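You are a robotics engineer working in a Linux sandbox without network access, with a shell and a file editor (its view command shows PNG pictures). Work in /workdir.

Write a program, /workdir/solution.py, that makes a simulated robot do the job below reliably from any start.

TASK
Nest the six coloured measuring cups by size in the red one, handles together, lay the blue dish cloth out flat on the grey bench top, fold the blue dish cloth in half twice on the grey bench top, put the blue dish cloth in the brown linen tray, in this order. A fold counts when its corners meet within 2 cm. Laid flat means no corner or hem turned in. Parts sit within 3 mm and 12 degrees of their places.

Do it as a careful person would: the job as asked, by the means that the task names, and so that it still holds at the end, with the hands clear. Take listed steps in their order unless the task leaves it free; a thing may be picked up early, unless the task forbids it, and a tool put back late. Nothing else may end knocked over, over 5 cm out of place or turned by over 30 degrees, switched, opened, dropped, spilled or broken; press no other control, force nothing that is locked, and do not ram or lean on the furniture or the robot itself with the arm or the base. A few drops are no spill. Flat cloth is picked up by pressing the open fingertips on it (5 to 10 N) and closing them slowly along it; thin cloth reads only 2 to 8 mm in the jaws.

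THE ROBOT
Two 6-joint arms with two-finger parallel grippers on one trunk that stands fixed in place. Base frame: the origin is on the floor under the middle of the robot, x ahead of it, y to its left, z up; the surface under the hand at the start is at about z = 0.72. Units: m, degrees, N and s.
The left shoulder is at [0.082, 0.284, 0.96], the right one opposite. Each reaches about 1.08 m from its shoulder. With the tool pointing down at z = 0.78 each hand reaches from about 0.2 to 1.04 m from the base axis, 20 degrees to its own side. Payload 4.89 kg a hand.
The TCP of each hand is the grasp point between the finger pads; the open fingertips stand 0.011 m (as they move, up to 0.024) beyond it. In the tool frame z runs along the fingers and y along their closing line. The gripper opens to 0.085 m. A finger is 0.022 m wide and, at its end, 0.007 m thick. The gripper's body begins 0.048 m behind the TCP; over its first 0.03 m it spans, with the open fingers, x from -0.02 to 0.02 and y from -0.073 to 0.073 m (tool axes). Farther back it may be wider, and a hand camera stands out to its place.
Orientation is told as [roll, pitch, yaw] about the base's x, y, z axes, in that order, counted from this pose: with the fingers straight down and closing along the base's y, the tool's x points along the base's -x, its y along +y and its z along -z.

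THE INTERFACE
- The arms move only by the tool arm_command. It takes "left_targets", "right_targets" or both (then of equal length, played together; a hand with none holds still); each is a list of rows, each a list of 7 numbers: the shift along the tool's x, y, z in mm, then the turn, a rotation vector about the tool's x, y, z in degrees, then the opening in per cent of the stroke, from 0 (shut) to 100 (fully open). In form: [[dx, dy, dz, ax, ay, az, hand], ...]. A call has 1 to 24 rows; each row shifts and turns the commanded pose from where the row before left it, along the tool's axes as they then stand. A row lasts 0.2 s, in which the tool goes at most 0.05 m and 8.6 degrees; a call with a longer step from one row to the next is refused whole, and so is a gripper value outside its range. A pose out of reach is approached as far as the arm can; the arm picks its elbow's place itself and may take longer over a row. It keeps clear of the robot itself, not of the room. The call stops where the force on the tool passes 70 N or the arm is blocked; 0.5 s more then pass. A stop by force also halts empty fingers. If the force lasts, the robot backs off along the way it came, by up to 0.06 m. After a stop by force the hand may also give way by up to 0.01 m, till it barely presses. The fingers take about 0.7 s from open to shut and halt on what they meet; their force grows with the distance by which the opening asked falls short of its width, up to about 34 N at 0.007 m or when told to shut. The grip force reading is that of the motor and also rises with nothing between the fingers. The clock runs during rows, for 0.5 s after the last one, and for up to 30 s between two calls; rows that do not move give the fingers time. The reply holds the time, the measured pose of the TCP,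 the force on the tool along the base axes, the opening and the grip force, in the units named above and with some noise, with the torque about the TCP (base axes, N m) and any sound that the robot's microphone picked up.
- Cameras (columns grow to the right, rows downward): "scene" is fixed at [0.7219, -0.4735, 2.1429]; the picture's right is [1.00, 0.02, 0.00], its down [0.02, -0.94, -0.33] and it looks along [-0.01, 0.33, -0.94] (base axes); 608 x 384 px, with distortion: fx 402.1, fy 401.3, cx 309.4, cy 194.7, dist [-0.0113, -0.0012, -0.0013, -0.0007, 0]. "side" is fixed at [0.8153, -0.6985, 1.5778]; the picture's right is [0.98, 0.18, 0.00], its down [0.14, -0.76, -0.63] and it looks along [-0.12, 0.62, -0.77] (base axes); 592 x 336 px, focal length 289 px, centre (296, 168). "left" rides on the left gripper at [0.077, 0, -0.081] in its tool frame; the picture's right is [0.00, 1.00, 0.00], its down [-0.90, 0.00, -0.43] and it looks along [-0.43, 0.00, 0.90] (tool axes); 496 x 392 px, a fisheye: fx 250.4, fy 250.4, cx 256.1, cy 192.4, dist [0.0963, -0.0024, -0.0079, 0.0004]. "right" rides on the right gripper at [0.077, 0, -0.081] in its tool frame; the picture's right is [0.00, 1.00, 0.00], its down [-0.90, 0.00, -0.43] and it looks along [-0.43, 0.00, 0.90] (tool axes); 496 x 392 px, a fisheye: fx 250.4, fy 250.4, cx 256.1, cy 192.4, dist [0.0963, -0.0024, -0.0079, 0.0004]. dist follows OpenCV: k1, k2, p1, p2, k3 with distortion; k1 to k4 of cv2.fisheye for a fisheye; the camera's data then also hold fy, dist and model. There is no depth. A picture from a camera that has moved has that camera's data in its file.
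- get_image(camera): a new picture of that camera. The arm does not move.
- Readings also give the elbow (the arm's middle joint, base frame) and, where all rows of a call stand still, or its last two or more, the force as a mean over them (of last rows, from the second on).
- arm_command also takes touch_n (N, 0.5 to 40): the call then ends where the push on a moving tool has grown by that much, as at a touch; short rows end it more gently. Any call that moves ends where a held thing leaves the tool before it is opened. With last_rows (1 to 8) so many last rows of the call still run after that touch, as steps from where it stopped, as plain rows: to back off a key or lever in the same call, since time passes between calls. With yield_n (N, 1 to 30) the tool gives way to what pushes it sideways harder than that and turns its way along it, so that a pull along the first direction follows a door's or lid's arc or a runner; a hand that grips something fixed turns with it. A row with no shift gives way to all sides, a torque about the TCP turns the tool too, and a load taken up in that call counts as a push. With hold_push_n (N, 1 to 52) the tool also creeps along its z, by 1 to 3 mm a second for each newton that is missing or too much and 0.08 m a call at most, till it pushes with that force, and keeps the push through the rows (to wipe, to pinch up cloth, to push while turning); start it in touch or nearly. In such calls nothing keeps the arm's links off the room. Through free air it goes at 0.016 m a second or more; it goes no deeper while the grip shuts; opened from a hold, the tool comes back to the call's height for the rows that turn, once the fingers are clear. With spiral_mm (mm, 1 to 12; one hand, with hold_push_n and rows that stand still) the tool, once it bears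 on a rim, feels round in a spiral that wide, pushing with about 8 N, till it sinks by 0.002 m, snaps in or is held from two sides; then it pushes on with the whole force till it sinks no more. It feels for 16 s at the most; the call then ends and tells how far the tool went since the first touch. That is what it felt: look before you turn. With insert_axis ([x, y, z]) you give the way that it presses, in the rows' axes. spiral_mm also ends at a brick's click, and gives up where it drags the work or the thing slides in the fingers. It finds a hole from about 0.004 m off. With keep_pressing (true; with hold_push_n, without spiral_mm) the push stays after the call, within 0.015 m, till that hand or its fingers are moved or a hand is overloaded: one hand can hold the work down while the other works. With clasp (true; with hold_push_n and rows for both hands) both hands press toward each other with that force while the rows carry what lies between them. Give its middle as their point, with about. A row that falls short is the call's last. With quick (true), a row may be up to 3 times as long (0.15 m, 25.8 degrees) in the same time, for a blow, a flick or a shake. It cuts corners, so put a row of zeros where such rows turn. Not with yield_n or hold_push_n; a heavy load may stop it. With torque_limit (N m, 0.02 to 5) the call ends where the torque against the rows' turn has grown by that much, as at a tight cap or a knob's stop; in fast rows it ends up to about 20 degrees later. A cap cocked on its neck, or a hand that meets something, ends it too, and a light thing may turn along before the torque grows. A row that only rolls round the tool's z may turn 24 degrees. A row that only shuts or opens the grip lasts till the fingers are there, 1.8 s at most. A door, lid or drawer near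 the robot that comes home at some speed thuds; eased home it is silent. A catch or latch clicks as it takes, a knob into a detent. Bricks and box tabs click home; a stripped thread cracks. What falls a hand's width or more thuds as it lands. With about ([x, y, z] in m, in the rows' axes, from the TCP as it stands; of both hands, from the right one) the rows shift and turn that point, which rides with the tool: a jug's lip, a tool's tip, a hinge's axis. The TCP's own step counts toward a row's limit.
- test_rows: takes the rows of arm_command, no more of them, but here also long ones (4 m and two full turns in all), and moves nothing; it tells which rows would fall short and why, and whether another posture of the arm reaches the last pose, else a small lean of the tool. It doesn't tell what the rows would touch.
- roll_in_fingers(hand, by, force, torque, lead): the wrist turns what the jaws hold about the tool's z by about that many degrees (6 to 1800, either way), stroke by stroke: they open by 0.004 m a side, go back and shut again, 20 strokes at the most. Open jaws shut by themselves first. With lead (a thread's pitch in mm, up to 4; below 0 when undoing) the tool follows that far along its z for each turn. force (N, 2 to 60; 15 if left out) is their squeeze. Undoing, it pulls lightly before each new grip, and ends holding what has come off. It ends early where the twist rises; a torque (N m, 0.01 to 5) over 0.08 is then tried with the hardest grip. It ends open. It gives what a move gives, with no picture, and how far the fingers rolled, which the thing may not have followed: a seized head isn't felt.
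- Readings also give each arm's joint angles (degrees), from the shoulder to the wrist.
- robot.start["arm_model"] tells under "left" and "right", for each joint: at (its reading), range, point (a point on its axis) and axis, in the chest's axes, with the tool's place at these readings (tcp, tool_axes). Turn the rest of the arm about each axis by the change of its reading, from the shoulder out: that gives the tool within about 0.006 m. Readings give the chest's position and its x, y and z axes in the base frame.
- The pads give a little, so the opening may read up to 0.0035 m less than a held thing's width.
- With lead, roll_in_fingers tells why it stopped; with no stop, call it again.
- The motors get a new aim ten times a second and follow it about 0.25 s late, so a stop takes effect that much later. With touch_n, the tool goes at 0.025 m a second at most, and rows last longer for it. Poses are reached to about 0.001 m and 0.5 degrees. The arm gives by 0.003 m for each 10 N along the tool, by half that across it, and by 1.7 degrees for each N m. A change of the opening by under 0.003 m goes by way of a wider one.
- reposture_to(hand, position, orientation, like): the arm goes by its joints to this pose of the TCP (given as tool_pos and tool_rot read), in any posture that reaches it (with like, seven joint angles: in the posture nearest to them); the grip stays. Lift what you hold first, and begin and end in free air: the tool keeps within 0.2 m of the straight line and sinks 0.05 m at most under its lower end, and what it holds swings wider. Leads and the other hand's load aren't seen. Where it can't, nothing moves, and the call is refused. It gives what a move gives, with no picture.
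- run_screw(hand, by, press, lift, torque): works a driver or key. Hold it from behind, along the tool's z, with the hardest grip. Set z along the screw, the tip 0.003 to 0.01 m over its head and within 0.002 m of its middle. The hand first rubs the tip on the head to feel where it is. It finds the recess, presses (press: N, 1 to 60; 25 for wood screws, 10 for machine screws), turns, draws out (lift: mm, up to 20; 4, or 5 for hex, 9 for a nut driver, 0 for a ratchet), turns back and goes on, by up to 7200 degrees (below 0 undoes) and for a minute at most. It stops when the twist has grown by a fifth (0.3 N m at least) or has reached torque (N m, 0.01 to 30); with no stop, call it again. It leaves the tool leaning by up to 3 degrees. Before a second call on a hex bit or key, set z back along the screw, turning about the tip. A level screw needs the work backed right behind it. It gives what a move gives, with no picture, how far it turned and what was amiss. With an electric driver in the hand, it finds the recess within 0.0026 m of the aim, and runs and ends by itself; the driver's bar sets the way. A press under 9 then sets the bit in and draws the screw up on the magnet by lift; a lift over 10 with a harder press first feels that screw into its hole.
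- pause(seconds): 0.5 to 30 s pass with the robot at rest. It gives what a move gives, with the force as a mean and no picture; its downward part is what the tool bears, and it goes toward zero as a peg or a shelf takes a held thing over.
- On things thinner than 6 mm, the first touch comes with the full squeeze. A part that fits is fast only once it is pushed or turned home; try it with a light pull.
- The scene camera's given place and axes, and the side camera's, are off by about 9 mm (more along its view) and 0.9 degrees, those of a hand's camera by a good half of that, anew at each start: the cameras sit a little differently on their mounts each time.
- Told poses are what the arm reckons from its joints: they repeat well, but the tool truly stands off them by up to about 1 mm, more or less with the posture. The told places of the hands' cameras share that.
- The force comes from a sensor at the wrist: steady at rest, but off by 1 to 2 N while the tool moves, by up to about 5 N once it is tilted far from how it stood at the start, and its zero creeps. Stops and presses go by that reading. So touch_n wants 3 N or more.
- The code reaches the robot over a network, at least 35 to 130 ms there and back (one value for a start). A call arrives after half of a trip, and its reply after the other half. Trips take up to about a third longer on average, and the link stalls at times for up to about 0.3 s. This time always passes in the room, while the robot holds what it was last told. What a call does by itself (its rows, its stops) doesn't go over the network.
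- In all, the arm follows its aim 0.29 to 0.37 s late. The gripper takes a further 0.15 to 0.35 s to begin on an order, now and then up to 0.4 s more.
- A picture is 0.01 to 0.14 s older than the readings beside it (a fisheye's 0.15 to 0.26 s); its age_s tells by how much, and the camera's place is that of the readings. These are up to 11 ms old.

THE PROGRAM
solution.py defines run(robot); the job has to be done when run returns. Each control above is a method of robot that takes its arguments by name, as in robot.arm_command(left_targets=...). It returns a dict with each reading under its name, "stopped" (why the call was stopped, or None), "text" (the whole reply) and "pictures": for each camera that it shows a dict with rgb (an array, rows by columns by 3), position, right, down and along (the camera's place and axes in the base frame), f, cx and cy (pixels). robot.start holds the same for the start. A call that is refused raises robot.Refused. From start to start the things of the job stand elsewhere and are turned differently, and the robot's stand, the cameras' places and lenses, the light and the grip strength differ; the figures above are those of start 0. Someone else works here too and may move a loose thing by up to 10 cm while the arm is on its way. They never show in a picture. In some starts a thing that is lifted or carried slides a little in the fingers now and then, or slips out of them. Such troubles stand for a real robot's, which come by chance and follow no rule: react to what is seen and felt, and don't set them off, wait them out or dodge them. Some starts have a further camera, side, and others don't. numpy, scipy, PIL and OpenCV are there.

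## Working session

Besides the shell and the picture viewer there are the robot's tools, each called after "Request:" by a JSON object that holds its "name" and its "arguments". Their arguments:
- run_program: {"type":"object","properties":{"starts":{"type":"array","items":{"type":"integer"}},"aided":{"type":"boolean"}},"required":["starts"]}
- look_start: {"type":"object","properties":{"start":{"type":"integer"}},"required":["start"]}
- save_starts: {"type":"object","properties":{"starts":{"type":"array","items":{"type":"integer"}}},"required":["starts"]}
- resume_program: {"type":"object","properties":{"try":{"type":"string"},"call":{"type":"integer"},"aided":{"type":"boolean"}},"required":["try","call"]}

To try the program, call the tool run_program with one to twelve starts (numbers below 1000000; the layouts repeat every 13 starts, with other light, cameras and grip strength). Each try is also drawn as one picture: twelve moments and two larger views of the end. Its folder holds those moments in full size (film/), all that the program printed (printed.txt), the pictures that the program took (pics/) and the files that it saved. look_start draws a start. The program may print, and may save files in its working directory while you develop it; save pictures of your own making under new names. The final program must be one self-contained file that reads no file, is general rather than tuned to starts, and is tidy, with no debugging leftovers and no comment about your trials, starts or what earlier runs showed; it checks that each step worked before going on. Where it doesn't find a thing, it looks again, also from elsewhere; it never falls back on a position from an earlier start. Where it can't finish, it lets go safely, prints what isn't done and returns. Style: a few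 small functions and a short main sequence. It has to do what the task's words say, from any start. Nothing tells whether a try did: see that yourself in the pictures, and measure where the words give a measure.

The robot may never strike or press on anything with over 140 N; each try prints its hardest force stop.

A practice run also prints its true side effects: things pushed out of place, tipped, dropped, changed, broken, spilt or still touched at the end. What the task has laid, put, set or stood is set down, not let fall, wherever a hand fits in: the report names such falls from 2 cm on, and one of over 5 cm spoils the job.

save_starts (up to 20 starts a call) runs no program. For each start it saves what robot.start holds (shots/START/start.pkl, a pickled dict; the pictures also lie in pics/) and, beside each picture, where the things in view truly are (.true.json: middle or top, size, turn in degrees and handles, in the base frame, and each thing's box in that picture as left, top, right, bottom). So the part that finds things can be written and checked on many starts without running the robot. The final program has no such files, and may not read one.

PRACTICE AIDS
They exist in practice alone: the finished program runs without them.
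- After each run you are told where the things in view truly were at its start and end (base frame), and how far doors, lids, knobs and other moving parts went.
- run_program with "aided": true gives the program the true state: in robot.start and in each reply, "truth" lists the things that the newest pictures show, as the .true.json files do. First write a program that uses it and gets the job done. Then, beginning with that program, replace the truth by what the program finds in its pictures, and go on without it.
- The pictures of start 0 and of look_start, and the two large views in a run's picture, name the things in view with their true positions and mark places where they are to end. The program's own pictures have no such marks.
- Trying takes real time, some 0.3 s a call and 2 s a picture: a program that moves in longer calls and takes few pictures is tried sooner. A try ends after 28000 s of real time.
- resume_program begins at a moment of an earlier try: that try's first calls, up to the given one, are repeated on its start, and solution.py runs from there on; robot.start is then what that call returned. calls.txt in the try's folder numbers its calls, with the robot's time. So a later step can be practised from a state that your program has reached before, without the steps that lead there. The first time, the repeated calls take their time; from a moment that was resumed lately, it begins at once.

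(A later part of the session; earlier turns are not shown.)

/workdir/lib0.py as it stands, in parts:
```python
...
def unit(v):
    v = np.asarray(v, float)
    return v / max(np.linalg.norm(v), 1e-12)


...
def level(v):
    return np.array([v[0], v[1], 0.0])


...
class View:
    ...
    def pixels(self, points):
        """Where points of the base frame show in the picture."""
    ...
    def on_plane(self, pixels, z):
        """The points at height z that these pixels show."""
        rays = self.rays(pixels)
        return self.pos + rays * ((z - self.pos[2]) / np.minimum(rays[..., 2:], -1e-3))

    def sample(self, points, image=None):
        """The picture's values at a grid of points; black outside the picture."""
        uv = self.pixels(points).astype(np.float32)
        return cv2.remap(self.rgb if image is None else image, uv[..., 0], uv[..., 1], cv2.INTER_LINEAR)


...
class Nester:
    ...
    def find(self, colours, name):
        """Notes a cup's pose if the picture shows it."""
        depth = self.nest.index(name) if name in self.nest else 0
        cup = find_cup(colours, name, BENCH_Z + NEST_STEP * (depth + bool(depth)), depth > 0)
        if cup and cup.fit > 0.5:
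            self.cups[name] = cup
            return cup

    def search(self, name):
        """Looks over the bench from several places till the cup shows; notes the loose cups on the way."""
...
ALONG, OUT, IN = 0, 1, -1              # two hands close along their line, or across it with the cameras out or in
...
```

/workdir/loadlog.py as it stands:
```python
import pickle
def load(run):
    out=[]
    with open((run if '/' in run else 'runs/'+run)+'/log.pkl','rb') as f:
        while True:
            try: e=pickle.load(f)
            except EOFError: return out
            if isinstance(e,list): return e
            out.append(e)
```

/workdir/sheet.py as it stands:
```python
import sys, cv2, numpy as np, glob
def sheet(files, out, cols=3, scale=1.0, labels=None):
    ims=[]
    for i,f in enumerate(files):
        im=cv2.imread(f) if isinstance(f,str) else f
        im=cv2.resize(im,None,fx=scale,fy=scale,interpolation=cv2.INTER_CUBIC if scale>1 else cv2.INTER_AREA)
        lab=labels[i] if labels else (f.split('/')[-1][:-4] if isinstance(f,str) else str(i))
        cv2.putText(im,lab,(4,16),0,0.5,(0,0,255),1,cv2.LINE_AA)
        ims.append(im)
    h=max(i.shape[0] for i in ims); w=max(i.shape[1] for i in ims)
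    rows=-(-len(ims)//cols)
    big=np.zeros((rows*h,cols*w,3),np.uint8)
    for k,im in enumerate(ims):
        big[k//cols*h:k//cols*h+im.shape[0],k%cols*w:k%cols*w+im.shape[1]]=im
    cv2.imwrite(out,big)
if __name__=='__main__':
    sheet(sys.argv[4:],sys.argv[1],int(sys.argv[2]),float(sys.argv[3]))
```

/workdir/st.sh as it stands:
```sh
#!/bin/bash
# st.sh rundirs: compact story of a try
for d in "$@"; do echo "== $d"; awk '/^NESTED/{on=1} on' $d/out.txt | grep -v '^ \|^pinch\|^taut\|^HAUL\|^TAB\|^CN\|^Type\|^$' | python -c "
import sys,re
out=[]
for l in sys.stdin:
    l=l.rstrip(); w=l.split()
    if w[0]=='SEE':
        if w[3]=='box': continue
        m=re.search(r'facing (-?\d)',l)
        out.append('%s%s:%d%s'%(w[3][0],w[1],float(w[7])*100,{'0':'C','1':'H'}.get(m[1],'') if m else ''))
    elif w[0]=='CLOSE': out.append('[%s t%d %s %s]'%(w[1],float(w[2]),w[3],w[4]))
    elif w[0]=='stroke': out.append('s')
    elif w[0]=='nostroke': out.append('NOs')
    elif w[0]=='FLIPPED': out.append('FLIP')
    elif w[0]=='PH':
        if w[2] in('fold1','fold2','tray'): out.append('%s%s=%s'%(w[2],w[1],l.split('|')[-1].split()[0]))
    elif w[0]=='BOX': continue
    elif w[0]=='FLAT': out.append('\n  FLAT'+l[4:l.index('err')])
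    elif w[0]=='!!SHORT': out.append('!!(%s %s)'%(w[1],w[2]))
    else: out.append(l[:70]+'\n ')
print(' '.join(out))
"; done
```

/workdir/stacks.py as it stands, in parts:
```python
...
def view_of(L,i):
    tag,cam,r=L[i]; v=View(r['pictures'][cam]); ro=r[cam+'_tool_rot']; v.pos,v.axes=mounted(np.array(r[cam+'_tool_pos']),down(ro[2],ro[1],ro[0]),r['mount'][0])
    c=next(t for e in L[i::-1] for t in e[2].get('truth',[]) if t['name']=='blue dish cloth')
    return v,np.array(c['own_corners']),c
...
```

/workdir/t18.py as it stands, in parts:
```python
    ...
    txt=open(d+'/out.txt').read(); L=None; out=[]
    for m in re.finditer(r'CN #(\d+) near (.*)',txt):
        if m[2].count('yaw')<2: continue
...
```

View /workdir/view/a.png

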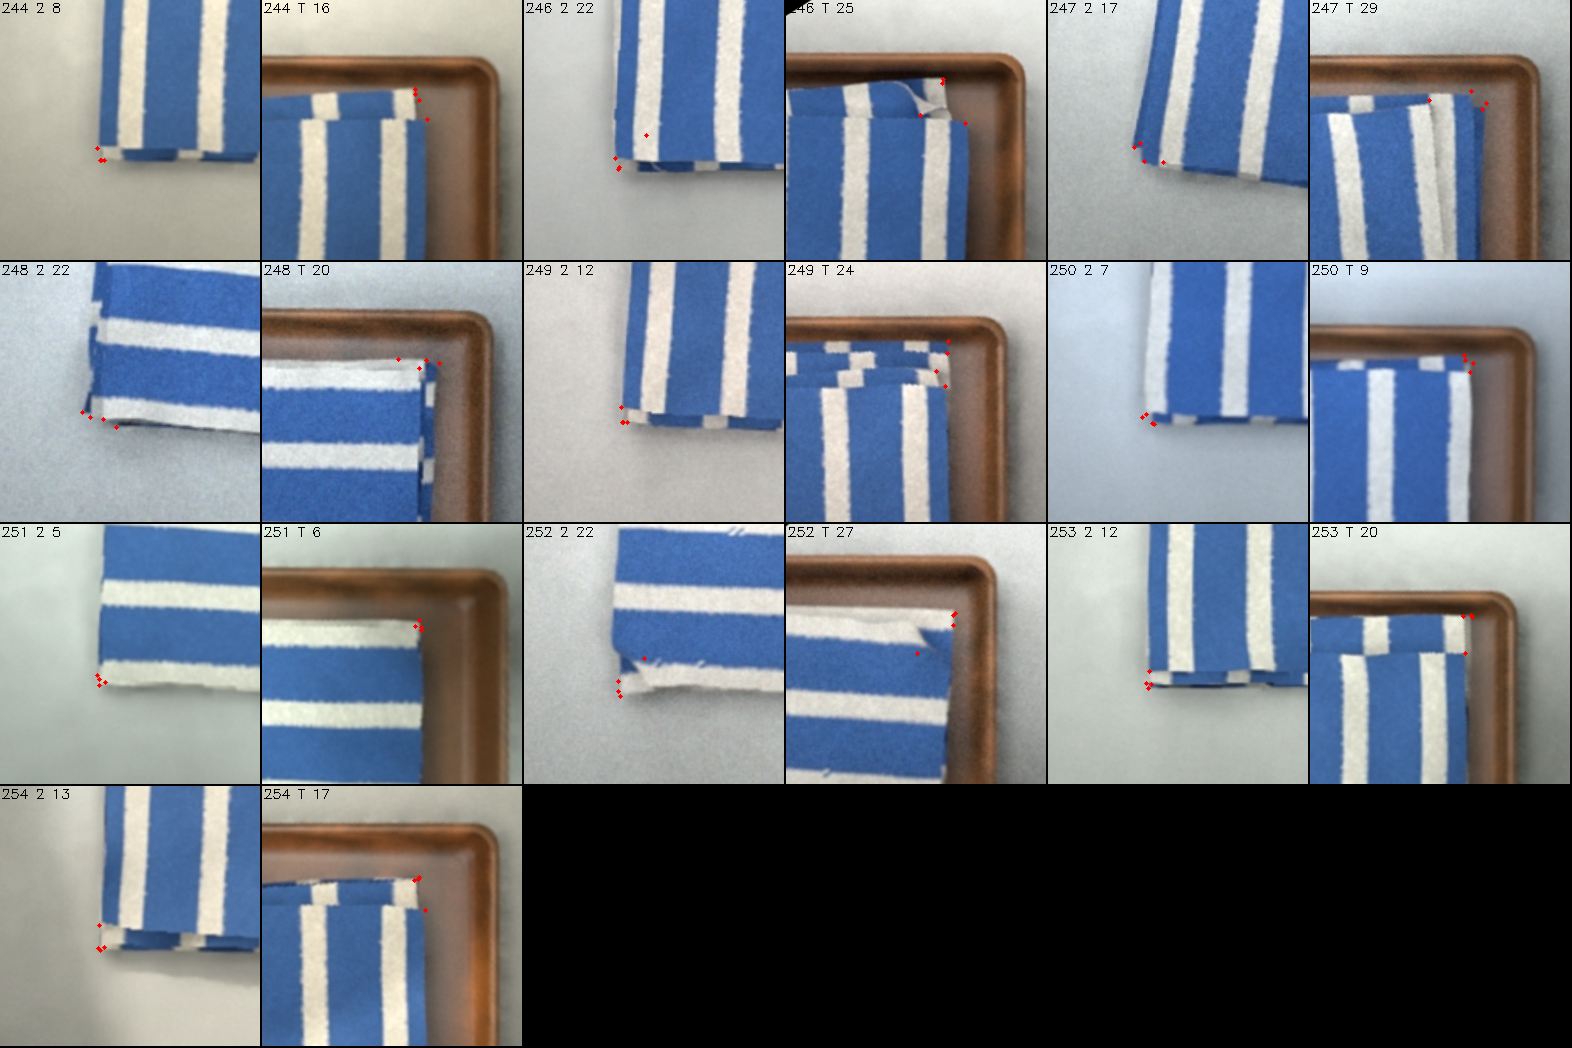

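```bash
cd /workdir; cat > orient.py <<'E'
import sys,re
import numpy as np
from loadlog import load
rows=[]
for run in sys.argv[1:]:
    try: txt=open(run+'/out.txt').read()
    except: continue
    L=None
    for m in re.finditer(r'PH #(\d+) fold1 (.*)',txt):
        L=L or load(run); i=int(m[1])
        c=next(t for e in L[i::-1] for t in e[2].get('truth',[]) if t['name']=='blue dish cloth'); oc=np.array(c['own_corners'])
        j=1+np.linalg.norm(oc[1:]-oc[0],axis=1).argmin()
        rest=txt[m.end():]; n=rest.find('FLAT'); rest=rest if n<0 else rest[:n]
        def g(tag):
            k=re.search(r'PH #\d+ %s +(.*)'%tag,rest)
            if not k: return None
            p=k[1].split('|'); return np.array([[int(x) for x in q.split()] for q in p[:4]]),p[4].split()[0],re.search(r'\[(.*)\]',p[4])[1]
        f2,sl,tk,lt,tr=g('fold2'),g('slid'),g('taken'),g('laidT'),g('tray')
        s=lambda a:' '*19 if a is None else '%3d %3d %3d %3d =%2s'%(*(a[0][:,0]-a[0][[0,1],0].mean()).round(),a[1])
        rows.append((j,'%s pair0-%d f1=%2s | f2 %s | slid %s | taken %s %s| tray %s %s'%(run[5:8]+run[-4:],j,m[2].split('|')[-1].split()[0],s(f2),s(sl),s(tk),tk and '%4s'%tk[2].split(',')[1],s(tr),lt and lt[2].split(',')[1])))
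for r in sorted(rows): print(r[1])
E
python orient.py runs/052_* runs/057_* runs/060_*
```

```text
052t225 pair0-1 f1= 5 | f2   0   0  -5  -5 = 9 | slid                     | taken                     None| tray  -2   2  -4  -2 = 9  5.6
052t226 pair0-1 f1= 9 | f2   0   0 -12   6 =20 | slid                     | taken                     None| tray  -4   4 -16   0 =23  4.2
052t228 pair0-1 f1=13 | f2  -1   1  -6   3 =16 | slid                     | taken                     None| tray  -4   4   0  10 =21  5.0
052t230 pair0-1 f1=37 | f2                     | slid                     | taken                     None| tray                     None
057t232 pair0-1 f1= 6 | f2   0   0  -5   3 = 9 | slid   0   0  -6   3 =10 | taken   0   0  -6   3 =10  12.0| tray   2  -2 -14   8 =22  3.9
057t233 pair0-1 f1=12 | f2   1  -1 -13  -1 =23 | slid   2  -2 -12   0 =23 | taken   2  -2 -20   0 =30  3.2| tray   2  -2 -20   2 =28  3.2
057t237 pair0-1 f1= 6 | f2   0   0  -6   2 =14 | slid   0   0  -6   2 =14 | taken   0   0  -6   2 =13  11.5| tray   2  -2 -30   4 =40  4.4
057t242 pair0-1 f1= 6 | f2   1  -1  -4   0 =10 | slid   2  -2  -4   0 =10 | taken   2  -2  -4   0 =11  4.0| tray   2  -2  -8   2 =13  4.3
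060t244 pair0-1 f1= 2 | f2   0   0  -6   0 = 9 | slid   0   0  -6   0 = 8 | taken   0   0  -9   0 =11  4.0| tray   2  -2 -10   4 =16  3.7
060t245 pair0-1 f1=16 | f2                     | slid                     | taken                     None| tray                     None
060t246 pair0-1 f1=18 | f2   0   0  -6 -16 =22 | slid   1  -1  -6 -15 =23 | taken   0   0  -8 -16 =23  3.2| tray   0   0 -20 -18 =25  3.2
060t247 pair0-1 f1=10 | f2   1  -1   8   8 =17 | slid   1  -1   6   8 =17 | taken   1  -1   4   8 =23  3.8| tray   2  -2   2   8 =29  3.8
060t249 pair0-1 f1= 2 | f2   0   0  -8  -1 =12 | slid   0   0  -8   0 =12 | taken   0   0 -12  -4 =16  3.2| tray  -3   3 -20 -12 =25  3.6
060t250 pair0-1 f1= 6 | f2   2  -2  -4   2 = 8 | slid   2  -2  -4   2 = 8 | taken   2  -2  -4   2 = 8  4.3| tray   0   0  -6   2 = 9  4.3
060t253 pair0-1 f1= 5 | f2  -2   2  -8  -2 =13 | slid  -2   2  -6  -2 =11 | taken  -2   2  -8  -2 =13  3.2| tray   0   0 -18   0 =20  3.2
060t254 pair0-1 f1= 3 | f2   0   0 -12  -2 =13 | slid   0   0 -12  -2 =13 | taken   0   0 -13  -2 =14  9.9| tray   0   0 -16  -2 =18  9.9
052t219 pair0-3 f1=17 | f2  -1   1  -1   5 =19 | slid                     | taken                     None| tray  10 -10  26  34 =53  3.6
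052t220 pair0-3 f1= 6 | f2                     | slid                     | taken                     None| tray                     None
052t220 pair0-3 f1= 8 | f2                     | slid                     | taken                     None| tray                     None
052t221 pair0-3 f1= 2 | f2                     | slid                     | taken                     None| tray                     None
052t222 pair0-3 f1= 3 | f2   0   0  -7  -3 = 8 | slid                     | taken                     None| tray -49  49  11 109 =219  9.0
052t223 pair0-3 f1= 4 | f2   0   0  -8  -4 =11 | slid                     | taken                     None| tray  -4   4  -4  14 =110  13.3
052t224 pair0-3 f1= 4 | f2   0   0  -8  -4 =11 | slid                     | taken                     None| tray  -1   1 -11  -4 =15  5.3
052t227 pair0-3 f1= 3 | f2                     | slid                     | taken                     None| tray                     None
052t227 pair0-3 f1= 4 | f2  -2   2 -10  -4 =15 | slid                     | taken                     None| tray -12  12 -22 -16 =36  4.4
052t229 pair0-3 f1= 3 | f2                     | slid                     | taken                     None| tray                     None
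052t229 pair0-3 f1= 3 | f2                     | slid                     | taken                     None| tray                     None
052t229 pair0-3 f1= 5 | f2                     | slid                     | taken                     None| tray                     None
052t230 pair0-3 f1= 3 | f2  -1   1 -10  -5 =12 | slid                     | taken                     None| tray  28 -28  22  26 =61  4.0
057t231 pair0-3 f1= 3 | f2   0   0  -4   4 =10 | slid   0   0  -6   4 = 9 | taken   0   0 -10   2 =11  6.7| tray  -1   1 -11  -1 =13  6.3
057t234 pair0-3 f1= 3 | f2   0   0  -3   0 = 6 | slid   0   0  -3   0 = 6 | taken   0   0  -3   0 = 6  12.3| tray   0   0 -15 -12 =16  12.1
057t235 pair0-3 f1=10 | f2   2  -2  -4   2 = 9 | slid   1  -1  -4   3 = 9 | taken   1  -1  -4   2 = 9  6.4| tray   2  -2  -3   4 = 8  5.2
057t236 pair0-3 f1= 5 | f2   0   0  -8  -2 = 9 | slid   0   0  -8  -2 = 9 | taken   0   0  -8  -2 = 9  6.7| tray   2  -2  -4   2 = 7  6.1
057t239 pair0-3 f1= 6 | f2   2  -2   0   1 = 5 | slid   2  -2   0   1 = 6 | taken   2  -2   0   2 = 6  5.9| tray   2  -2  -4   0 = 7  4.0
057t240 pair0-3 f1= 4 | f2   1  -1   0   4 = 7 | slid   1  -1   0   4 = 7 | taken   1  -1   0   4 = 7  6.8| tray   2  -2   0   6 = 9  6.1
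057t241 pair0-3 f1= 6 | f2   0   0  -4  -4 =12 | slid                     | taken                     None| tray                     None
057t241 pair0-3 f1=12 | f2   0   0  -8  -3 =21 | slid   0   0  -9  -3 =22 | taken   0   0 -10  -3 =20  8.8| tray   1  -1 -14   2 =20  3.6
060t243 pair0-3 f1=21 | f2                     | slid                     | taken                     None| tray                     None
060t248 pair0-3 f1=21 | f2  -4   4  -1  -2 =23 | slid  -4   4  -2   0 =23 | taken  -3   3  -2  -1 =23  5.1| tray  -1   1  -4   0 =20  4.7
060t251 pair0-3 f1= 5 | f2  -1   1   2   4 = 6 | slid  -1   1   1   4 = 5 | taken  -1   1   2   4 = 6  6.0| tray   0   0   0   4 = 6  4.0
060t252 pair0-3 f1=17 | f2   2  -2 -14   4 =23 | slid   2  -2 -14   4 =23 | taken   2  -2 -16   4 =24  6.0| tray   2  -2 -16   2 =27  4.0
```

```bash
cd /workdir; cat > bites.py <<'E'
import sys,re
import numpy as np
from loadlog import load
rows=[]
for run in sys.argv[1:]:
    try: txt=open(run+'/out.txt').read()
    except: continue
    L=None
    for m in re.finditer(r'PH #(\d+) fold1 (.*)',txt):
        L=L or load(run); i=int(m[1])
        c=next(t for e in L[i::-1] for t in e[2].get('truth',[]) if t['name']=='blue dish cloth'); oc=np.array(c['own_corners'])
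        j=1+np.linalg.norm(oc[1:]-oc[0],axis=1).argmin()
        head=txt[:m.start()]; fl=head.rfind('FLAT'); close=re.findall(r'CLOSE #\d+ \S+ (\S+ \S+)',head)[-1]; head=head[fl:]
        tab=re.findall(r'TAB 1 \w+ (\[.*\])',head); bit=re.findall(r'bit1 (.*)',head)[-1].split('|')
        fits=re.findall(r'fit (\S+)',head)[-2:]
        left=np.argsort(-oc[:,1]); top=[max(left[:2],key=lambda k:oc[k,2]),max(left[2:],key=lambda k:oc[k,2])]
        rows.append((j,'%s p%d %-14s z%s tab %s bit %s|%s %s f1 %s own %s fits %s'%(run[5:8]+run[-4:],j,close,head.split()[5][3:],tab[-1],bit[0],bit[1],re.search(r'\[.*\]',bit[2])[0],m[2][:m[2].rfind('[')],[int(t) for t in top],fits)))
for r in sorted(rows): print(r[1])
E
python bites.py runs/052_* runs/057_* runs/060_*
```

```text
052t225 p1 wwbb ok        z26 tab [2.1, 2.1] bit   -299    1  64 | -286   12  76  [2.1, 2.1] f1     1    0   5 |    1    5   1 | 5  own [2, 1] fits ['0.99', '0.99']
052t226 p1 bbww ok        z26 tab [1.9, 1.5] bit   -287   -8  69 | -300   -9  63  [1.9, 1.5] f1     0    1   2 |   -3   -7   5 | 9  own [3, 0] fits ['0.98', '0.98']
052t228 p1 bbww ok        z27 tab [1.4, 2.2] bit   -303   16  56 | -289   18  70  [1.4, 2.2] f1    -6   -2  12 |   -4    0   4 | 13  own [0, 3] fits ['0.87', '0.99']
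052t230 p1 bbww ok        z31 tab [1.6, 2.8] bit   -279    8  69 | -266   20  48  [1.6, 2.8] f1     8    5   5 |  -22   19  23 | 37  own [0, 3] fits ['0.99', '0.77']
057t232 p1 bbww ok        z41 tab [2.0, 2.0] bit   -279    9  51 | -293   -3  69  [2.0, 2.0] f1    -3    1   2 |   -4   -4   4 | 6  own [3, 0] fits ['0.99', '0.99']
057t233 p1 bbww ok        z31 tab [2.0, 2.0] bit   -276   -3  73 | -291   -4  69  [2.0, 2.0] f1    -2    2   0 |   -1   -1  12 | 12  own [3, 0] fits ['0.98', '0.99']
057t237 p1 bbww ok        z27 tab [1.9, 1.9] bit   -292    6  66 | -289    2  73  [1.9, 1.9] f1    -1    2   2 |   -2   -1   6 | 6  own [0, 3] fits ['0.99', '0.99']
057t242 p1 bbww ok        z32 tab [2.0, 2.0] bit   -297    0  65 | -287   -1  67  [2.0, 2.0] f1    -6    2   1 |   -2    1   2 | 6  own [0, 3] fits ['0.99', '0.99']
060t244 p1 wwbb ok        z26 tab [1.5, 1.9] bit   -298    5  65 | -286   11  75  [1.5, 1.9] f1    -2    0   2 |    0    2   2 | 2  own [2, 1] fits ['0.99', '0.98']
060t245 p1 bbww ok        z3 tab [1.6, 1.6] bit   -290    3  72 | -285    4  74  [1.6, 1.6] f1     0    3   2 |   -2    7  15 | 16  own [0, 3] fits ['0.99', '0.98']
060t246 p1 wwbb t9        z37 tab [2.1, 2.1] bit   -290    7  70 | -277   22  58  [2.1, 2.1] f1     0    2   5 |  -10   16   1 | 18  own [2, 1] fits ['0.99', '0.98']
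060t247 p1 bbww ok        z27 tab [2.1, 2.1] bit   -286   -6  70 | -301   -8  65  [2.1, 2.1] f1     3    3   2 |   10    0   2 | 10  own [3, 0] fits ['0.99', '0.99']
060t249 p1 wwbb t8        z35 tab [2.0, 2.0] bit   -288    3  71 | -276    6  73  [2.0, 2.0] f1     0    0   2 |   -1    0   2 | 2  own [2, 1] fits ['0.99', '0.99']
060t250 p1 bbww t8        z37 tab [2.0, 2.0] bit   -289    8  52 | -293   -4  66  [2.0, 2.0] f1    -5    4   1 |   -5   -3   1 | 6  own [0, 3] fits ['0.98', '1.00']
060t253 p1 wwbb ok        z29 tab [1.6, 1.6] bit   -288    0  71 | -284    3  67  [1.6, 1.6] f1     1   -5   1 |    1    0   1 | 5  own [1, 2] fits ['0.97', '0.98']
060t254 p1 wwbb ok        z29 tab [1.5, 2.0] bit   -298   16  60 | -290   14  72  [1.5, 2.0] f1    -1    1   1 |    3   -1   1 | 3  own [2, 1] fits ['0.98', '1.00']
052t219 p3 bwwb ok        z34 tab [2.8, 1.5] bit   -268   -1  53 | -291   -3  70  [2.8, 1.5] f1    -2   -1  17 |    0   -4   2 | 17  own [0, 1] fits ['0.97', '0.98']
052t220 p3 bwwb ok        z26 tab [2.0, 2.0] bit   -293    5  70 | -294    3  65  [2.0, 2.0] f1     0    2   2 |   -3   -1   8 | 8  own [0, 1] fits ['0.99', '0.99']
052t220 p3 wbbw t7        z28 tab [2.0, 1.6] bit   -285   -3  72 | -293   -4  67  [2.0, 1.6] f1    -6    2   1 |   -1    1   2 | 6  own [1, 0] fits ['0.99', '0.98']
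052t221 p3 wbbw ok        z31 tab [9.7, 1.9] bit   -284   -4  63 | -286   -8  72  [9.7, 1.9] f1     0    2   1 |   -1   -1   2 | 2  own [1, 0] fits ['0.99', '0.99']
052t222 p3 bwwb ok        z28 tab [2.0, 1.6] bit   -285    3  71 | -290    0  68  [2.0, 1.6] f1    -1    1   2 |   -2   -2   1 | 3  own [3, 2] fits ['0.98', '0.99']
052t223 p3 bwwb ok        z38 tab [1.4, 1.4] bit   -286   -6  74 | -283   -7  57  [1.4, 1.4] f1     0   -2   2 |    1   -3   3 | 4  own [3, 2] fits ['0.99', '0.98']
052t224 p3 wbbw ok        z33 tab [2.0, 1.7] bit   -272   -7  73 | -293   -5  59  [2.0, 1.7] f1    -1   -4   2 |    1   -2   2 | 4  own [1, 0] fits ['0.99', '0.99']
052t227 p3 bwwb ok        z33 tab [2.0, 1.5] bit   -293    4  68 | -286    7  74  [2.0, 1.5] f1     1    0   2 |    0   -2   3 | 3  own [0, 1] fits ['0.99', '0.99']
052t227 p3 wbbw ok        z32 tab [1.5, 1.5] bit   -284   -1  69 | -284   -3  72  [1.5, 1.5] f1     3   -2   1 |    4   -2   1 | 4  own [1, 0] fits ['1.00', '0.98']
052t229 p3 bwwb ok        z29 tab [1.9, 1.9] bit   -284   -9  75 | -294  -11  66  [1.9, 1.9] f1     3   -2   1 |    1   -3   4 | 5  own [3, 2] fits ['0.99', '0.98']
052t229 p3 wbbw ok        z28 tab [1.9, 1.6] bit   -287   -5  72 | -298   -1  63  [1.9, 1.6] f1    -1    0   2 |    2    2   2 | 3  own [1, 0] fits ['0.99', '0.99']
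052t229 p3 wbbw ok        z29 tab [1.9, 1.9] bit   -292    4  72 | -285    1  72  [1.9, 1.9] f1     3    2   1 |    3    0   2 | 3  own [2, 3] fits ['0.99', '0.99']
052t230 p3 bwwb ok        z36 tab [2.0, 2.0] bit   -287   -8  78 | -288   -7  55  [2.0, 2.0] f1     2   -2   1 |   -1   -2   2 | 3  own [3, 2] fits ['0.98', '0.99']
057t231 p3 bwwb ok        z32 tab [2.1, 2.1] bit   -283    2  74 | -284    0  73  [2.1, 2.1] f1     3    2   1 |    1   -2   2 | 3  own [3, 2] fits ['1.00', '0.98']
057t234 p3 bwwb ok        z28 tab [2.0, 1.5] bit   -291    1  71 | -290    1  64  [2.0, 1.5] f1     0    1   3 |   -1   -1   2 | 3  own [0, 1] fits ['0.98', '0.99']
057t235 p3 bwwb ok        z3 tab [2.0, 2.0] bit   -290    2  55 | -287    0  71  [2.0, 2.0] f1    -2    3   1 |   -5    0   9 | 10  own [0, 1] fits ['0.99', '0.99']
057t236 p3 bwwb ok        z31 tab [1.9, 1.9] bit   -287   -1  69 | -289   -9  57  [1.9, 1.9] f1     0    2   5 |    0   -4   3 | 5  own [3, 2] fits ['0.99', '0.99']
057t239 p3 bwwb ok        z3 tab [1.5, 2.0] bit   -288    4  72 | -286    5  72  [1.5, 2.0] f1    -1    5   4 |    0    2   4 | 6  own [0, 1] fits ['0.99', '0.99']
057t240 p3 bwwb ok        z33 tab [2.3, 1.9] bit   -289    7  68 | -287    4  67  [2.3, 1.9] f1     1    4   1 |   -1    1   2 | 4  own [0, 1] fits ['0.99', '0.99']
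057t241 p3 bwwb ok        z28 tab [2.0, 9.2] bit   -285   -5  69 | -271    2  47  [2.0, 9.2] f1    -4    1   1 |   -1    1  12 | 12  own [3, 2] fits ['0.99', '0.99']
057t241 p3 wbbw ok        z33 tab [2.0, 2.0] bit   -291    3  65 | -285    6  66  [2.0, 2.0] f1    -1    1   1 |    2    4   5 | 6  own [2, 3] fits ['0.98', '0.99']
060t243 p3 wbbw ok        z28 tab [2.1, 2.4] bit   -277   -1  64 | -269    2  57  [2.1, 2.4] f1     2   -3   2 |   -8    0  20 | 21  own [1, 0] fits ['0.99', '0.97']
060t248 p3 bwwb ok        z3 tab [2.3, 2.0] bit   -273    2  58 | -280    9  76  [2.3, 2.0] f1    12   -7  17 |    9    4   0 | 21  own [0, 1] fits ['0.97', '0.99']
060t251 p3 bwwb ok        z3 tab [2.0, 2.0] bit   -286   -7  72 | -285   -6  66  [2.0, 2.0] f1     1   -1   1 |    3   -2   4 | 5  own [3, 2] fits ['0.98', '0.99']
060t252 p3 bwbb ok        z41 tab [2.0, 1.6] bit   -287    0  72 | -276  -21  42  [2.0, 1.6] f1    -1    5   1 |    9  -12   9 | 17  own [3, 2] fits ['0.99', '0.99']
```

```bash
cd /workdir; ./st.sh runs/060_* | cut -c1-900
```

```text
== runs/060_start243
NESTED 158.3
  p0:15H p1:39H p2:54H p3:66H p4:82C p5:85C o6:80 [#34 t383 bbww c151,c151,c34,c34,c45,c45,c52,c52,c64,c64,c66,c66] FLIP o7:81 [#40 t454 wwbb c102,c102,c66,c66,c55,c55,c48,c48,c40,c40,c33,c33] FLIP o8:86 [#46 t525 bbww c32,c32,c33,c33,c32,c32,c31,c31,c32,c32] s s s s s s s s s s o9:86 [#51 t641 bbww c27,c27,c31,c31,c30,c30,c31,c31,c33,c33] FLIP o10:86 [#57 t711 wwbb c32,c32,c32,c32,c31,c31,c32,c32,c31,c31] s s s s s s s s s s o11:85 [#62 t827 wwbb c39,c39,c39,c39,c37,c37,c35,c35,c32,c32] p12:85C o13:80 [#68 t882 bbbw c34,c34,c27,c27,c35,c35,c49,c49,c80,c80,c55,c55,c14,c14,c54,c54,t10,t6] p14:80C p15:92C o16:95 [#75 t961 wbbw ok] 
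  FLAT [332, 335, 329, 330] 0.728  fold1#89=21 SPOILT the corners of a fold don't meet 1081.5
  p18:24H
== runs/060_start244
NESTED 173.1
  p0:16H p1:50H p2:80C p3:91C o4:95 [#31 t331 wwbb ok] 
  FLAT [335, 334, 334, 334] 0.726  fold1#45=2 fold2#54=9 STACK #55 2 0.0
  SIDE [0.676, -0.054] box 0 true [0.0, 0.002]
  DROOP [[6.0, -8.0], [6.0, -11.0]]
  tray#61=16 STACK #62 T -70.2328
  INTRAY [-0.01, -0.002]
 
== runs/060_start245
NESTED 182.0
  p0:18H p1:37H p2:56H p3:71H p4:76C p5:81H p6:71H p7:68H p8:74C p9:83C o10:82 [#42 t549 bwwb c96,c96,c68,c68,c58,c58,c52,c52,c41,c41,c38,c38] FLIP o11:90 [#48 t619 bwwb c34,c34,c33,c33,c62,c62,c31,c31,c31,c31,t12,t11] FLIP o12:85 [#54 t688 bwwb c36,c36,c37,c37,c52,c52,c36,c36,c35,c35] FLIP o13:89 [#60 t758 bwwb c33,c33,c34,c34,c60,c60,c32,c32,c31,c31,t12,t12] p14:89H o15:87 [#66 t817 wwww c24,c24,c21,c21,c25,c25,c39,c39,t9,t6] s s s s s s s s s s o16:90 [#71 t925 wwbw c17,c17,c17,c17,c17,c17,c31,c31,t12,t6] FLIP o17:96 [#77 t996 bbww c26,c26,t9] s s s o18:95 [#82 t1042 bbww ok] 
  FLAT [332, 331, 333, 329] 0.73  fold1#95=16
== runs/060_start246
NESTED 168.8
  p0:19H p1:47C o2:93 [#29 t250 bbww c12,c12,t13] s s s o3:94 [#34 t296 bbww t15] s o4:94 [#39 t326 bbww t16] FLIP o5:96 [#45 t397 wwbb t16] s o6:97 [#50 t424 wwbb t9] 
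  FLAT [332, 327, 329, 337] 0.737  fold1#64=18 fold2#71=22 STACK #72 2 0.0
  SIDE [0.577, -0.035] box 0 true [0.002, 0.002]
  DROOP [[4.0, -4.0], [6.0, -10.0]]
  tray#78=25 STACK #79 T -33.6901
  INTRAY [-0.011, 0.006]
 
== runs/060_start247
NESTED 161.7
  p0:18H p1:44H p2:71C p3:88C o4:88 [#33 t313 wwbb c13,c13,c29,c29,c31,c31,c34,c34] s s s s s s s s o5:90 [#39 t416 wwbb c39,c39,c30,c30,c34,c34] FLIP o6:96 [#45 t484 bbww ok] 
  FLAT [338, 339, 328, 335] 0.727  fold1#59=10 fold2#66=17 STACK #67 2 0.0
  SIDE [0.688, -0.013] box -2 true [0.001, 0.005]
  DROOP [[2.0, 1.0], [5.0, -10.0]]
  tray#73=29 STACK #74 T -75.4655
  INTRAY [-0.009, 0.007]
 
== runs/060_start248
NESTED 160.4
  p0:19H p1:34H p2:46H p3:63H p4:49H p5:62H p6:90C o7:94 [#34 t429 bwwb c13,c13] s s o8:94 [#39 t466 bwwb ok] 
  FLAT [331, 327, 324, 336] 0.73  fold1#57=21 fold2#64=23 STACK #65 2 0.0
  SIDE [0.576, -0.053] box -9 true [0.004, 0.005]
  DROOP [[3.0, 8.0], [8.0, 1.0]]
  tray#71=20 STACK #72 T -88.9584
  INTRAY [-0.006, 0.0]
 
== runs/060_start249
NESTED 177.1
  p0:20H p1:40H p2:54H p3:65H p4:73H p5:89C o6:91 [#32 t408 bbww c48,c48,c35,c35,t13] FLIP o7:96 [#38 t479 wwbb t13] s o8:96 [#43 t508 wwbb t8] 
  FLAT [331, 332, 326, 334] 0.735  fold1#57=2 fold2#64=12 STACK #65 2 0.0
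  SIDE [0.582, 0.083] box 0 true [-0.001, 0.001]
  DROOP [[4.0, -15.0], [5.0, -11.0]]
  tray#71=25 STACK #72 T -67.1094
  INTRAY [-0.013, 0.005]
 
== runs/060_start250
NESTED 171.0
  p0:19H p1:30H p2:39H p3:67H p4:74C p5:85C p6:78C p7:74C o8:85 [#39 t449 wwww c29,c29,c29,c29,c27,c27,c27,c27,c28,c28,c14,c14,t11,t12,t9] s s s s s s s s s s s s s s s o9:84 [#44 t568 wwbb c34,c34,c32,c32,c34,c34,c36,c36,c37,c37,t11] FLIP o10:95 [#50 t641 bbww t10] s o11:95 [#55 t666 bbww t8] 
  FLAT [335, 328, 321, 331] 0.737  fold1#69=6 fold2#76=8 STACK #77 2 0.0
  SIDE [0.622, 0.029] box 0 true [0.001, 0.001]
  DROOP [[4.0, -8.0], [5.0, -12.0]]
  tray#83=9 STACK #84 T -84.6442
  INTRAY [-0.012, 0.001]
 
== runs/060_start251
NESTED 171.9
  p0:18H p1:58H p2:82C o3:94 [#35 t289 bwwb ok] 
  FLAT [327, 333, 328, 332] 0.73  fold1#49=5 fold2#56=6 STACK #57 2 0.0
  SIDE [0.675, -0.013] box -10 true [0.0, 0.002]
  DROOP [[3.0, -3.0], [5.0, -10.0]]
  tray#63=6 STACK #64 T -101.31
  INTRAY [-0.006, -0.001]
 
== runs/060_start252
NESTED 158.2
  p0:19H p1:46H p2:73C p3:93C o4:93 [#30 t307 bwbb ok] 
  FLAT [336, 315, 309, 335] 0.741  fold1#44=17 fold2#51=23 STACK #52 2 0.0
  SIDE [0.677, -0.052] box -10 true [0.001, 0.003]
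  DROOP [[4.0, 0.0], [4.0, -6.0]]
  tray#58=27 STACK #59 T -37.875
  INTRAY [0.0, 0.009]
 
== runs/060_start253
NESTED 176.3
  p0:18H p1:61C p2:82C p3:92C o4:96 [#31 t331 wwbb ok] 
  FLAT [336, 338, 331, 331] 0.729  fold1#45=5 fold2#52=13 STACK #53 2 0.0
  SIDE [0.524, 0.01] box -2 true [-0.003, 0.0]
  DROOP [[2.0, -15.0], [6.0, -14.0]]
  tray#59=20 STACK #60 T -65.1363
  INTRAY [-0.017, 0.009]
 
== runs/060_start254
NESTED 171.1
  p0:16H p1:48H p2:81C o3:95 [#33 t292 wwbb ok] 
  FLAT [334, 333, 337, 333] 0.729  fold1#51=3 fold2#58=13 STACK #59 2 0.0
  SIDE [0.53, 0.008] box -1 true [-0.001, -0.0]
  DROOP [[6.0, -17.0], [10.0, -22.0]]
  tray#65=18 STACK #66 T -104.5889
  INTRAY [-0.003, -0.003]
 
```

```bash
cd /workdir; cat > laid1.py <<'E'
"""laid1.py OUT rundirs: the close looks at both corner pairs after fold 1"""
import sys,re
from lib0 import *
from loadlog import load
from stacks import view_of
ims=[]
for run in sys.argv[2:]:
    L=load(run); txt=open(run+'/out.txt').read()
    for m in re.finditer(r'PH #(\d+) fold1 (.*)',txt):
        for i in map(int,re.findall(r'CN #(\d+)',txt[:m.start()])[-2:]):
            v,oc,c=view_of(L,i); mid0=v.on_plane(v.centre[None],0.722)[0]
            pair_=oc[np.argsort(np.linalg.norm(oc-mid0,axis=1))[:2]]; k=pair_[pair_[:,2].argmin()]
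            g=np.stack(np.mgrid[-110:110,-110:110],-1)*0.0005; z=0.723
            mid=k+0.03*unit(level(np.array(c['centre'])-k)); mid[2]=z
            im=v.sample(mid+np.concatenate([g,np.zeros((220,220,1))],-1))[:,:,::-1].astype(np.float32); im=np.clip(im*235/np.percentile(im,98),0,255).astype(np.uint8)
            for q in pair_:
                p=(v.on_plane(v.pixels(q[None]),z)[0]-mid)
                cv2.circle(im,(int(p[1]*2000+110),int(p[0]*2000+110)),2,(0,0,255),-1)
            cv2.putText(im,'%s d%d z%d'%(run[-3:],1000*np.linalg.norm(pair_[0]-pair_[1]),1000*pair_[:,2].max()-720),(1,12),0,0.45,(0,0,0),1)
            ims.append(np.pad(im,((0,2),(0,2),(0,0))))
while len(ims)%6: ims.append(ims[0]*0)
cv2.imwrite(sys.argv[1],np.vstack([np.hstack(ims[i:i+6]) for i in range(0,len(ims),6)]))
E
python laid1.py view/a.png runs/052_start219 runs/052_start228 runs/052_start230 runs/057_start233 runs/057_start235 runs/057_start241 runs/060_start243 runs/060_start245 runs/060_start246 runs/060_start248
```

```text
(no output)
```

View /workdir/view/a.png

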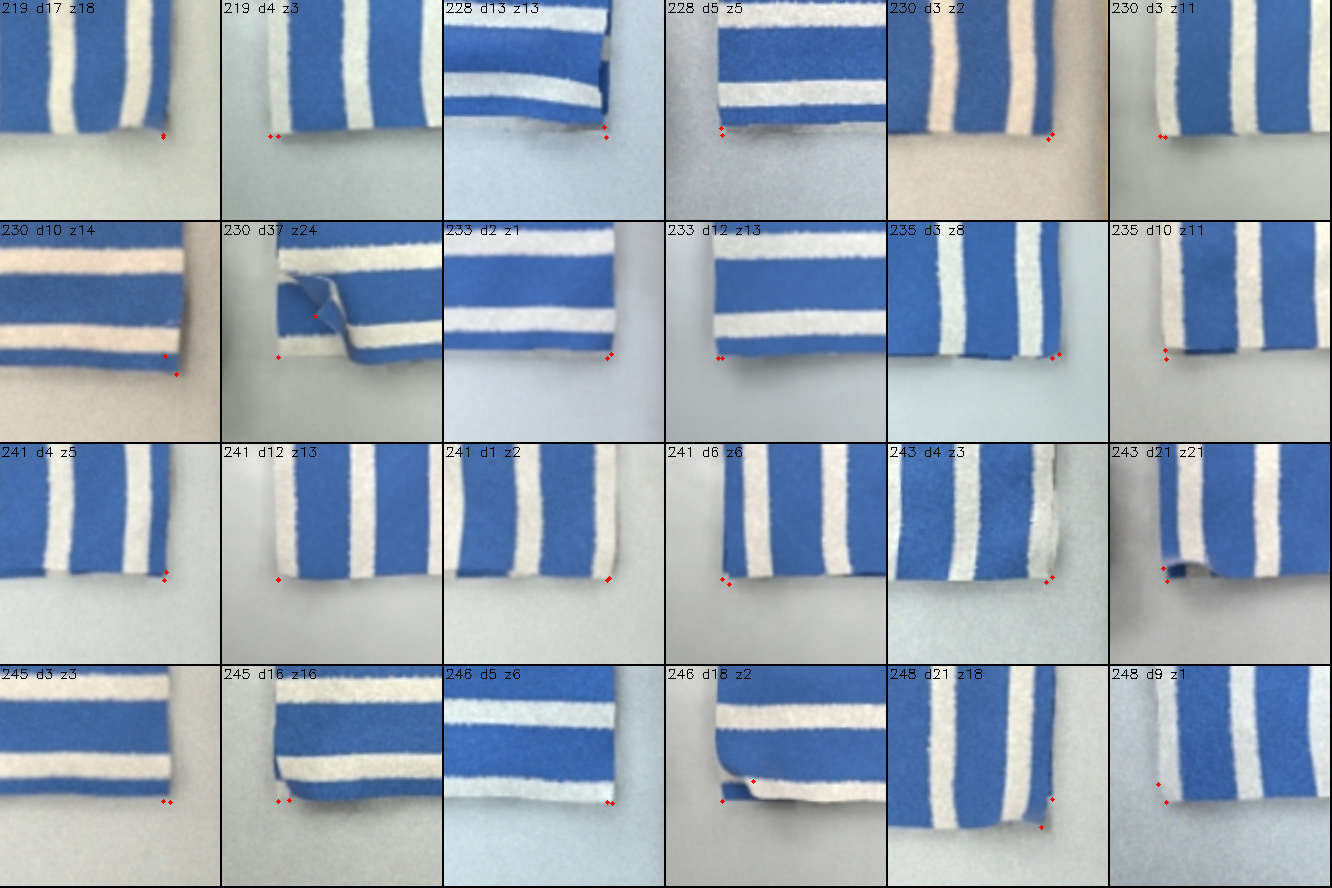

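```bash
cd /workdir; for r in 060_start243 060_start248 057_start241 060_start251; do echo $r; grep -n 'CN \|bit1\|laid1\|TAB 1\|taut\|FLAT' runs/$r/out.txt | tail -n +1 | cut -c1-170 | awk '/FLAT/{on=1} on' | head -32; done; cat crop.py
```

```text
060_start243
85:FLAT [332, 335, 329, 330] 0.728 err [[-3, 1], [-2, 0], [-1, -2], [1, 3]]
86:CN #79 corner [0.751 0.141] yaw -0.9 fit 0.97 err [[0, 2]]
87:CN #80 corner [ 0.754 -0.192] yaw -0.8 fit 0.99 err [[-2, -1]]
88:CN #81 corner [0.422 0.138] yaw 0.3 fit 0.98 err [[-2, -1]]
89:CN #82 corner [ 0.428 -0.196] yaw 1.8 fit 0.99 err [[0, 0]]
90:TAB 1 True [2.1, 2.4] 999.6
91:taut 0.265 0.2844 None
92:PH #83 bit1   -277   -1  64 | -269    2  57 | 284 [2.1, 2.4] 0.792 1002.5
93:PH #86 laid1   -11   -1  24 |  -26   -2  19 | 32 [2.1, 2.4] 0.751 1011.6
94:CN #87 corner [0.736 0.126] yaw -2.3 fit 0.99 err [[0, 0], [2, -3]]
95:CN #88 corner [ 0.743 -0.204] yaw 1.0 fit 0.97 err [[6, -3], [-2, -3]]
99:CN #90 corner [ 0.75  -0.116] yaw -4.2 fit 0.99 err [[-2, -3], [-5, -5]]
100:CN #91 corner [ 0.422 -0.108] yaw -1.7 fit 0.97 err [[-5, -7], [-5, 1]]
102:taut 0.108 0.1081 stopped in row 2 (left hand): the force on the tool changed by as much as was asked; the commanded pose now lies on the row's line, as far along as 
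105:CN #95 corner [ 0.761 -0.119] yaw -0.1 fit 0.71 err [[15, -11], [24, -3], [21, -5]]
110:taut 0.125 0.125 None
060_start248
40:FLAT [331, 327, 324, 336] 0.73 err [[-2, 1], [-4, -2], [0, -3], [2, -1]]
41:CN #43 corner [0.755 0.095] yaw -1.0 fit 0.99 err [[-1, -1]]
42:CN #44 corner [ 0.755 -0.239] yaw -0.3 fit 0.99 err [[0, 0]]
43:CN #45 corner [0.424 0.097] yaw -0.1 fit 0.98 err [[-1, 1]]
44:CN #46 corner [ 0.424 -0.232] yaw -2.0 fit 0.98 err [[0, -1]]
45:CN #47 corner [0.753 0.091] yaw -1.9 fit 0.99 err [[-1, 0]]
46:CN #48 corner [ 0.747 -0.244] yaw -1.4 fit 0.99 err [[1, 0]]
47:CN #49 corner [0.423 0.098] yaw -1.4 fit 0.98 err [[-1, 1]]
48:CN #50 corner [ 0.421 -0.233] yaw -3.0 fit 0.98 err [[1, -2]]
49:TAB 1 True [2.3, 2.0] 526.7
50:taut 0.265 0.2798 stopped in row 4 (left hand): the force on the tool changed by as much as was asked; the commanded pose now lies on the row's line, as far along as t
51:PH #51 bit1   -273    2  58 | -280    9  76 | 290 [2.3, 2.0] 0.798 529.9
52:PH #54 laid1   -16   -4  18 |   -4    3  35 | 35 [2.3, 2.0] 0.756 538.8
53:CN #55 corner [0.743 0.095] yaw -1.8 fit 0.97 err [[2, 4], [14, -3]]
54:CN #56 corner [ 0.741 -0.232] yaw 4.6 fit 0.99 err [[1, -1], [10, 3]]
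58:CN #58 corner [ 0.75  -0.155] yaw -3.2 fit 0.97 err [[2, -4], [-5, -16]]
59:CN #59 corner [ 0.428 -0.146] yaw 3.7 fit 0.99 err [[-1, -1], [3, -10]]
61:taut 0.108 0.1109 stopped in row 2 (left hand): the force on the tool changed by as much as was asked; the commanded pose now lies on the row's line, as far along as t
64:CN #63 corner [ 0.731 -0.154] yaw -5.7 fit 0.97 err [[0, 0], [-2, -4], [-3, -10], [-8, -16]]
057_start241
44:FLAT [329, 334, 328, 331] 0.728 err [[-2, 0], [-4, -1], [-1, -2], [0, 1]]
45:CN #49 corner [0.7   0.169] yaw -1.3 fit 0.98 err [[-3, 0]]
46:CN #50 corner [ 0.7   -0.162] yaw 0.3 fit 0.98 err [[-3, 0]]
47:CN #51 corner [0.37  0.167] yaw 0.6 fit 0.99 err [[0, 0]]
48:CN #52 corner [ 0.372 -0.166] yaw -0.2 fit 0.99 err [[-3, 1]]
49:TAB 1 True [2.0, 9.2] 575.8
50:taut 0.265 0.2836 None
51:PH #53 bit1   -285   -5  69 | -271    2  47 | 293 [2.0, 9.2] 0.795 578.9
52:PH #56 laid1   -14    1  25 |  -30    6  11 | 32 [2.0, 8.8] 0.752 588.0
53:CN #57 corner [0.682 0.17 ] yaw -1.6 fit 0.99 err [[-3, 1], [1, 0]]
54:CN #58 corner [ 0.684 -0.161] yaw 0.5 fit 0.99 err [[-1, 0], [0, -1]]
58:CN #60 corner [ 0.702 -0.085] yaw -2.0 fit 0.99 err [[-2, 1], [-3, -2]]
59:CN #61 corner [ 0.372 -0.086] yaw 0.6 fit 0.99 err [[-3, -2], [-3, -3]]
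61:taut 0.108 0.1106 stopped in row 2 (left hand): the force on the tool changed by as much as was asked; the commanded pose now lies on the row's line, as far along as t
64:CN #65 corner [ 0.687 -0.086] yaw 0.1 fit 0.91 err [[2, 3], [10, -5], [5, -5], [2, 0]]
84:taut 0.125 0.125 None
87:taut 0.1291 0.1393 stopped in row 6 (left hand): the force on the tool changed by as much as was asked; the commanded pose now lies on the row's line, as far along as 
90:taut 0.245 0.245 None
93:taut 0.2205 0.2392 None
96:FLAT [327, 334, 331, 333] 0.733 err [[-1, 1], [-8, -3], [-5, -1], [0, 1]]
97:CN #88 corner [0.701 0.164] yaw 1.1 fit 0.98 err [[-1, -1]]
98:CN #89 corner [ 0.697 -0.169] yaw -1.3 fit 0.99 err [[-5, -1]]
99:CN #90 corner [0.37  0.168] yaw -0.1 fit 0.99 err [[1, 0]]
100:CN #91 corner [ 0.368 -0.166] yaw 1.5 fit 0.90 err [[-5, -1]]
101:TAB 1 True [2.0, 2.0] 957.7
102:taut 0.265 0.277 stopped in row 4 (left hand): the force on the tool changed by as much as was asked; the commanded pose now lies on the row's line, as far along as t
103:PH #92 bit1   -291    3  65 | -285    6  66 | 298 [2.0, 2.0] 0.793 961.0
104:PH #95 laid1   -10    1  22 |  -12    2  23 | 26 [2.0, 2.0] 0.751 970.2
105:CN #96 corner [0.685 0.168] yaw -0.7 fit 0.98 err [[-2, 2], [-1, 1]]
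106:CN #97 corner [ 0.684 -0.164] yaw 1.5 fit 0.99 err [[-1, 3], [-3, -1]]
110:CN #99 corner [ 0.7   -0.085] yaw -1.5 fit 0.98 err [[-1, 1], [-2, 0]]
111:CN #100 corner [ 0.369 -0.079] yaw -0.6 fit 0.98 err [[-5, -2], [-5, 1]]
060_start251
27:FLAT [327, 333, 328, 332] 0.73 err [[-4, 3], [-2, -1], [4, -2], [0, 0]]
28:CN #39 corner [0.853 0.151] yaw 1.6 fit 0.98 err [[-1, 1]]
29:CN #40 corner [ 0.856 -0.18 ] yaw 3.7 fit 0.99 err [[2, 1]]
30:CN #41 corner [0.524 0.146] yaw 0.3 fit 0.98 err [[2, 3]]
31:CN #42 corner [ 0.528 -0.187] yaw 0.0 fit 0.99 err [[0, 0]]
32:TAB 1 True [2.0, 2.0] 327.1
33:taut 0.265 0.2778 stopped in row 4 (right hand): the force on the tool changed by as much as was asked; the commanded pose now lies on the row's line, as far along as 
34:PH #43 bit1   -286   -7  72 | -285   -6  66 | 295 [2.0, 2.0] 0.793 330.2
35:PH #46 laid1   -18   -3  34 |  -14   -2  27 | 38 [1.5, 2.0] 0.756 338.8
36:CN #47 corner [0.842 0.15 ] yaw -1.1 fit 0.98 err [[1, 1], [0, 2]]
37:CN #48 corner [ 0.845 -0.184] yaw 1.5 fit 0.99 err [[2, -3], [-1, -1]]
41:CN #50 corner [ 0.853 -0.106] yaw -1.7 fit 0.99 err [[-1, -1], [1, 0]]
42:CN #51 corner [ 0.52  -0.101] yaw -0.6 fit 0.99 err [[-4, -3], [-2, 1]]
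44:taut 0.108 0.1102 stopped in row 2 (left hand): the force on the tool changed by as much as was asked; the commanded pose now lies on the row's line, as far along as t
47:CN #55 corner [ 0.835 -0.107] yaw -2.7 fit 0.99 err [[-2, -1], [-3, -4], [-5, -1], [0, 0]]
"""crop.py SCALE x0,y0,x1,y1 run:idx ... -> view/a.png"""
import sys,cv2,numpy as np
from sheet import sheet
from loadlog import load
s=float(sys.argv[1]); x0,y0,x1,y1=map(int,sys.argv[2].split(',')); ims=[];labs=[];C={}
for a in sys.argv[3:]:
    run,idx=a.split(':'); L=C.setdefault(run,None) or load('runs/'+run); C[run]=L
    for i in map(int,idx.split(',')):
        tag,cam,r=L[i]; im=r['pictures'][cam]['rgb'][:,:,::-1].astype(np.float32)
        im=np.clip(im*min(2,235/np.percentile(im,99)),0,255).astype(np.uint8)[y0:y1,x0:x1]
        im=cv2.resize(im,None,fx=s,fy=s,interpolation=cv2.INTER_CUBIC); cv2.putText(im,f'{run[-3:]} #{i} {tag}',(2,12),0,0.45,(0,0,255),1); ims.append(np.pad(im,((0,2),(0,2),(0,0))))
n=max(1,1950//ims[0].shape[1]); n=min(n,len(ims))
while len(ims)%n: ims.append(ims[0]*0)
cv2.imwrite('view/a.png',np.vstack([np.hstack(ims[i:i+n]) for i in range(0,len(ims),n)]))
```

```bash
cd /workdir; python stacks.py view/a.png 1 runs/060_*
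```

```text
(no output)
```

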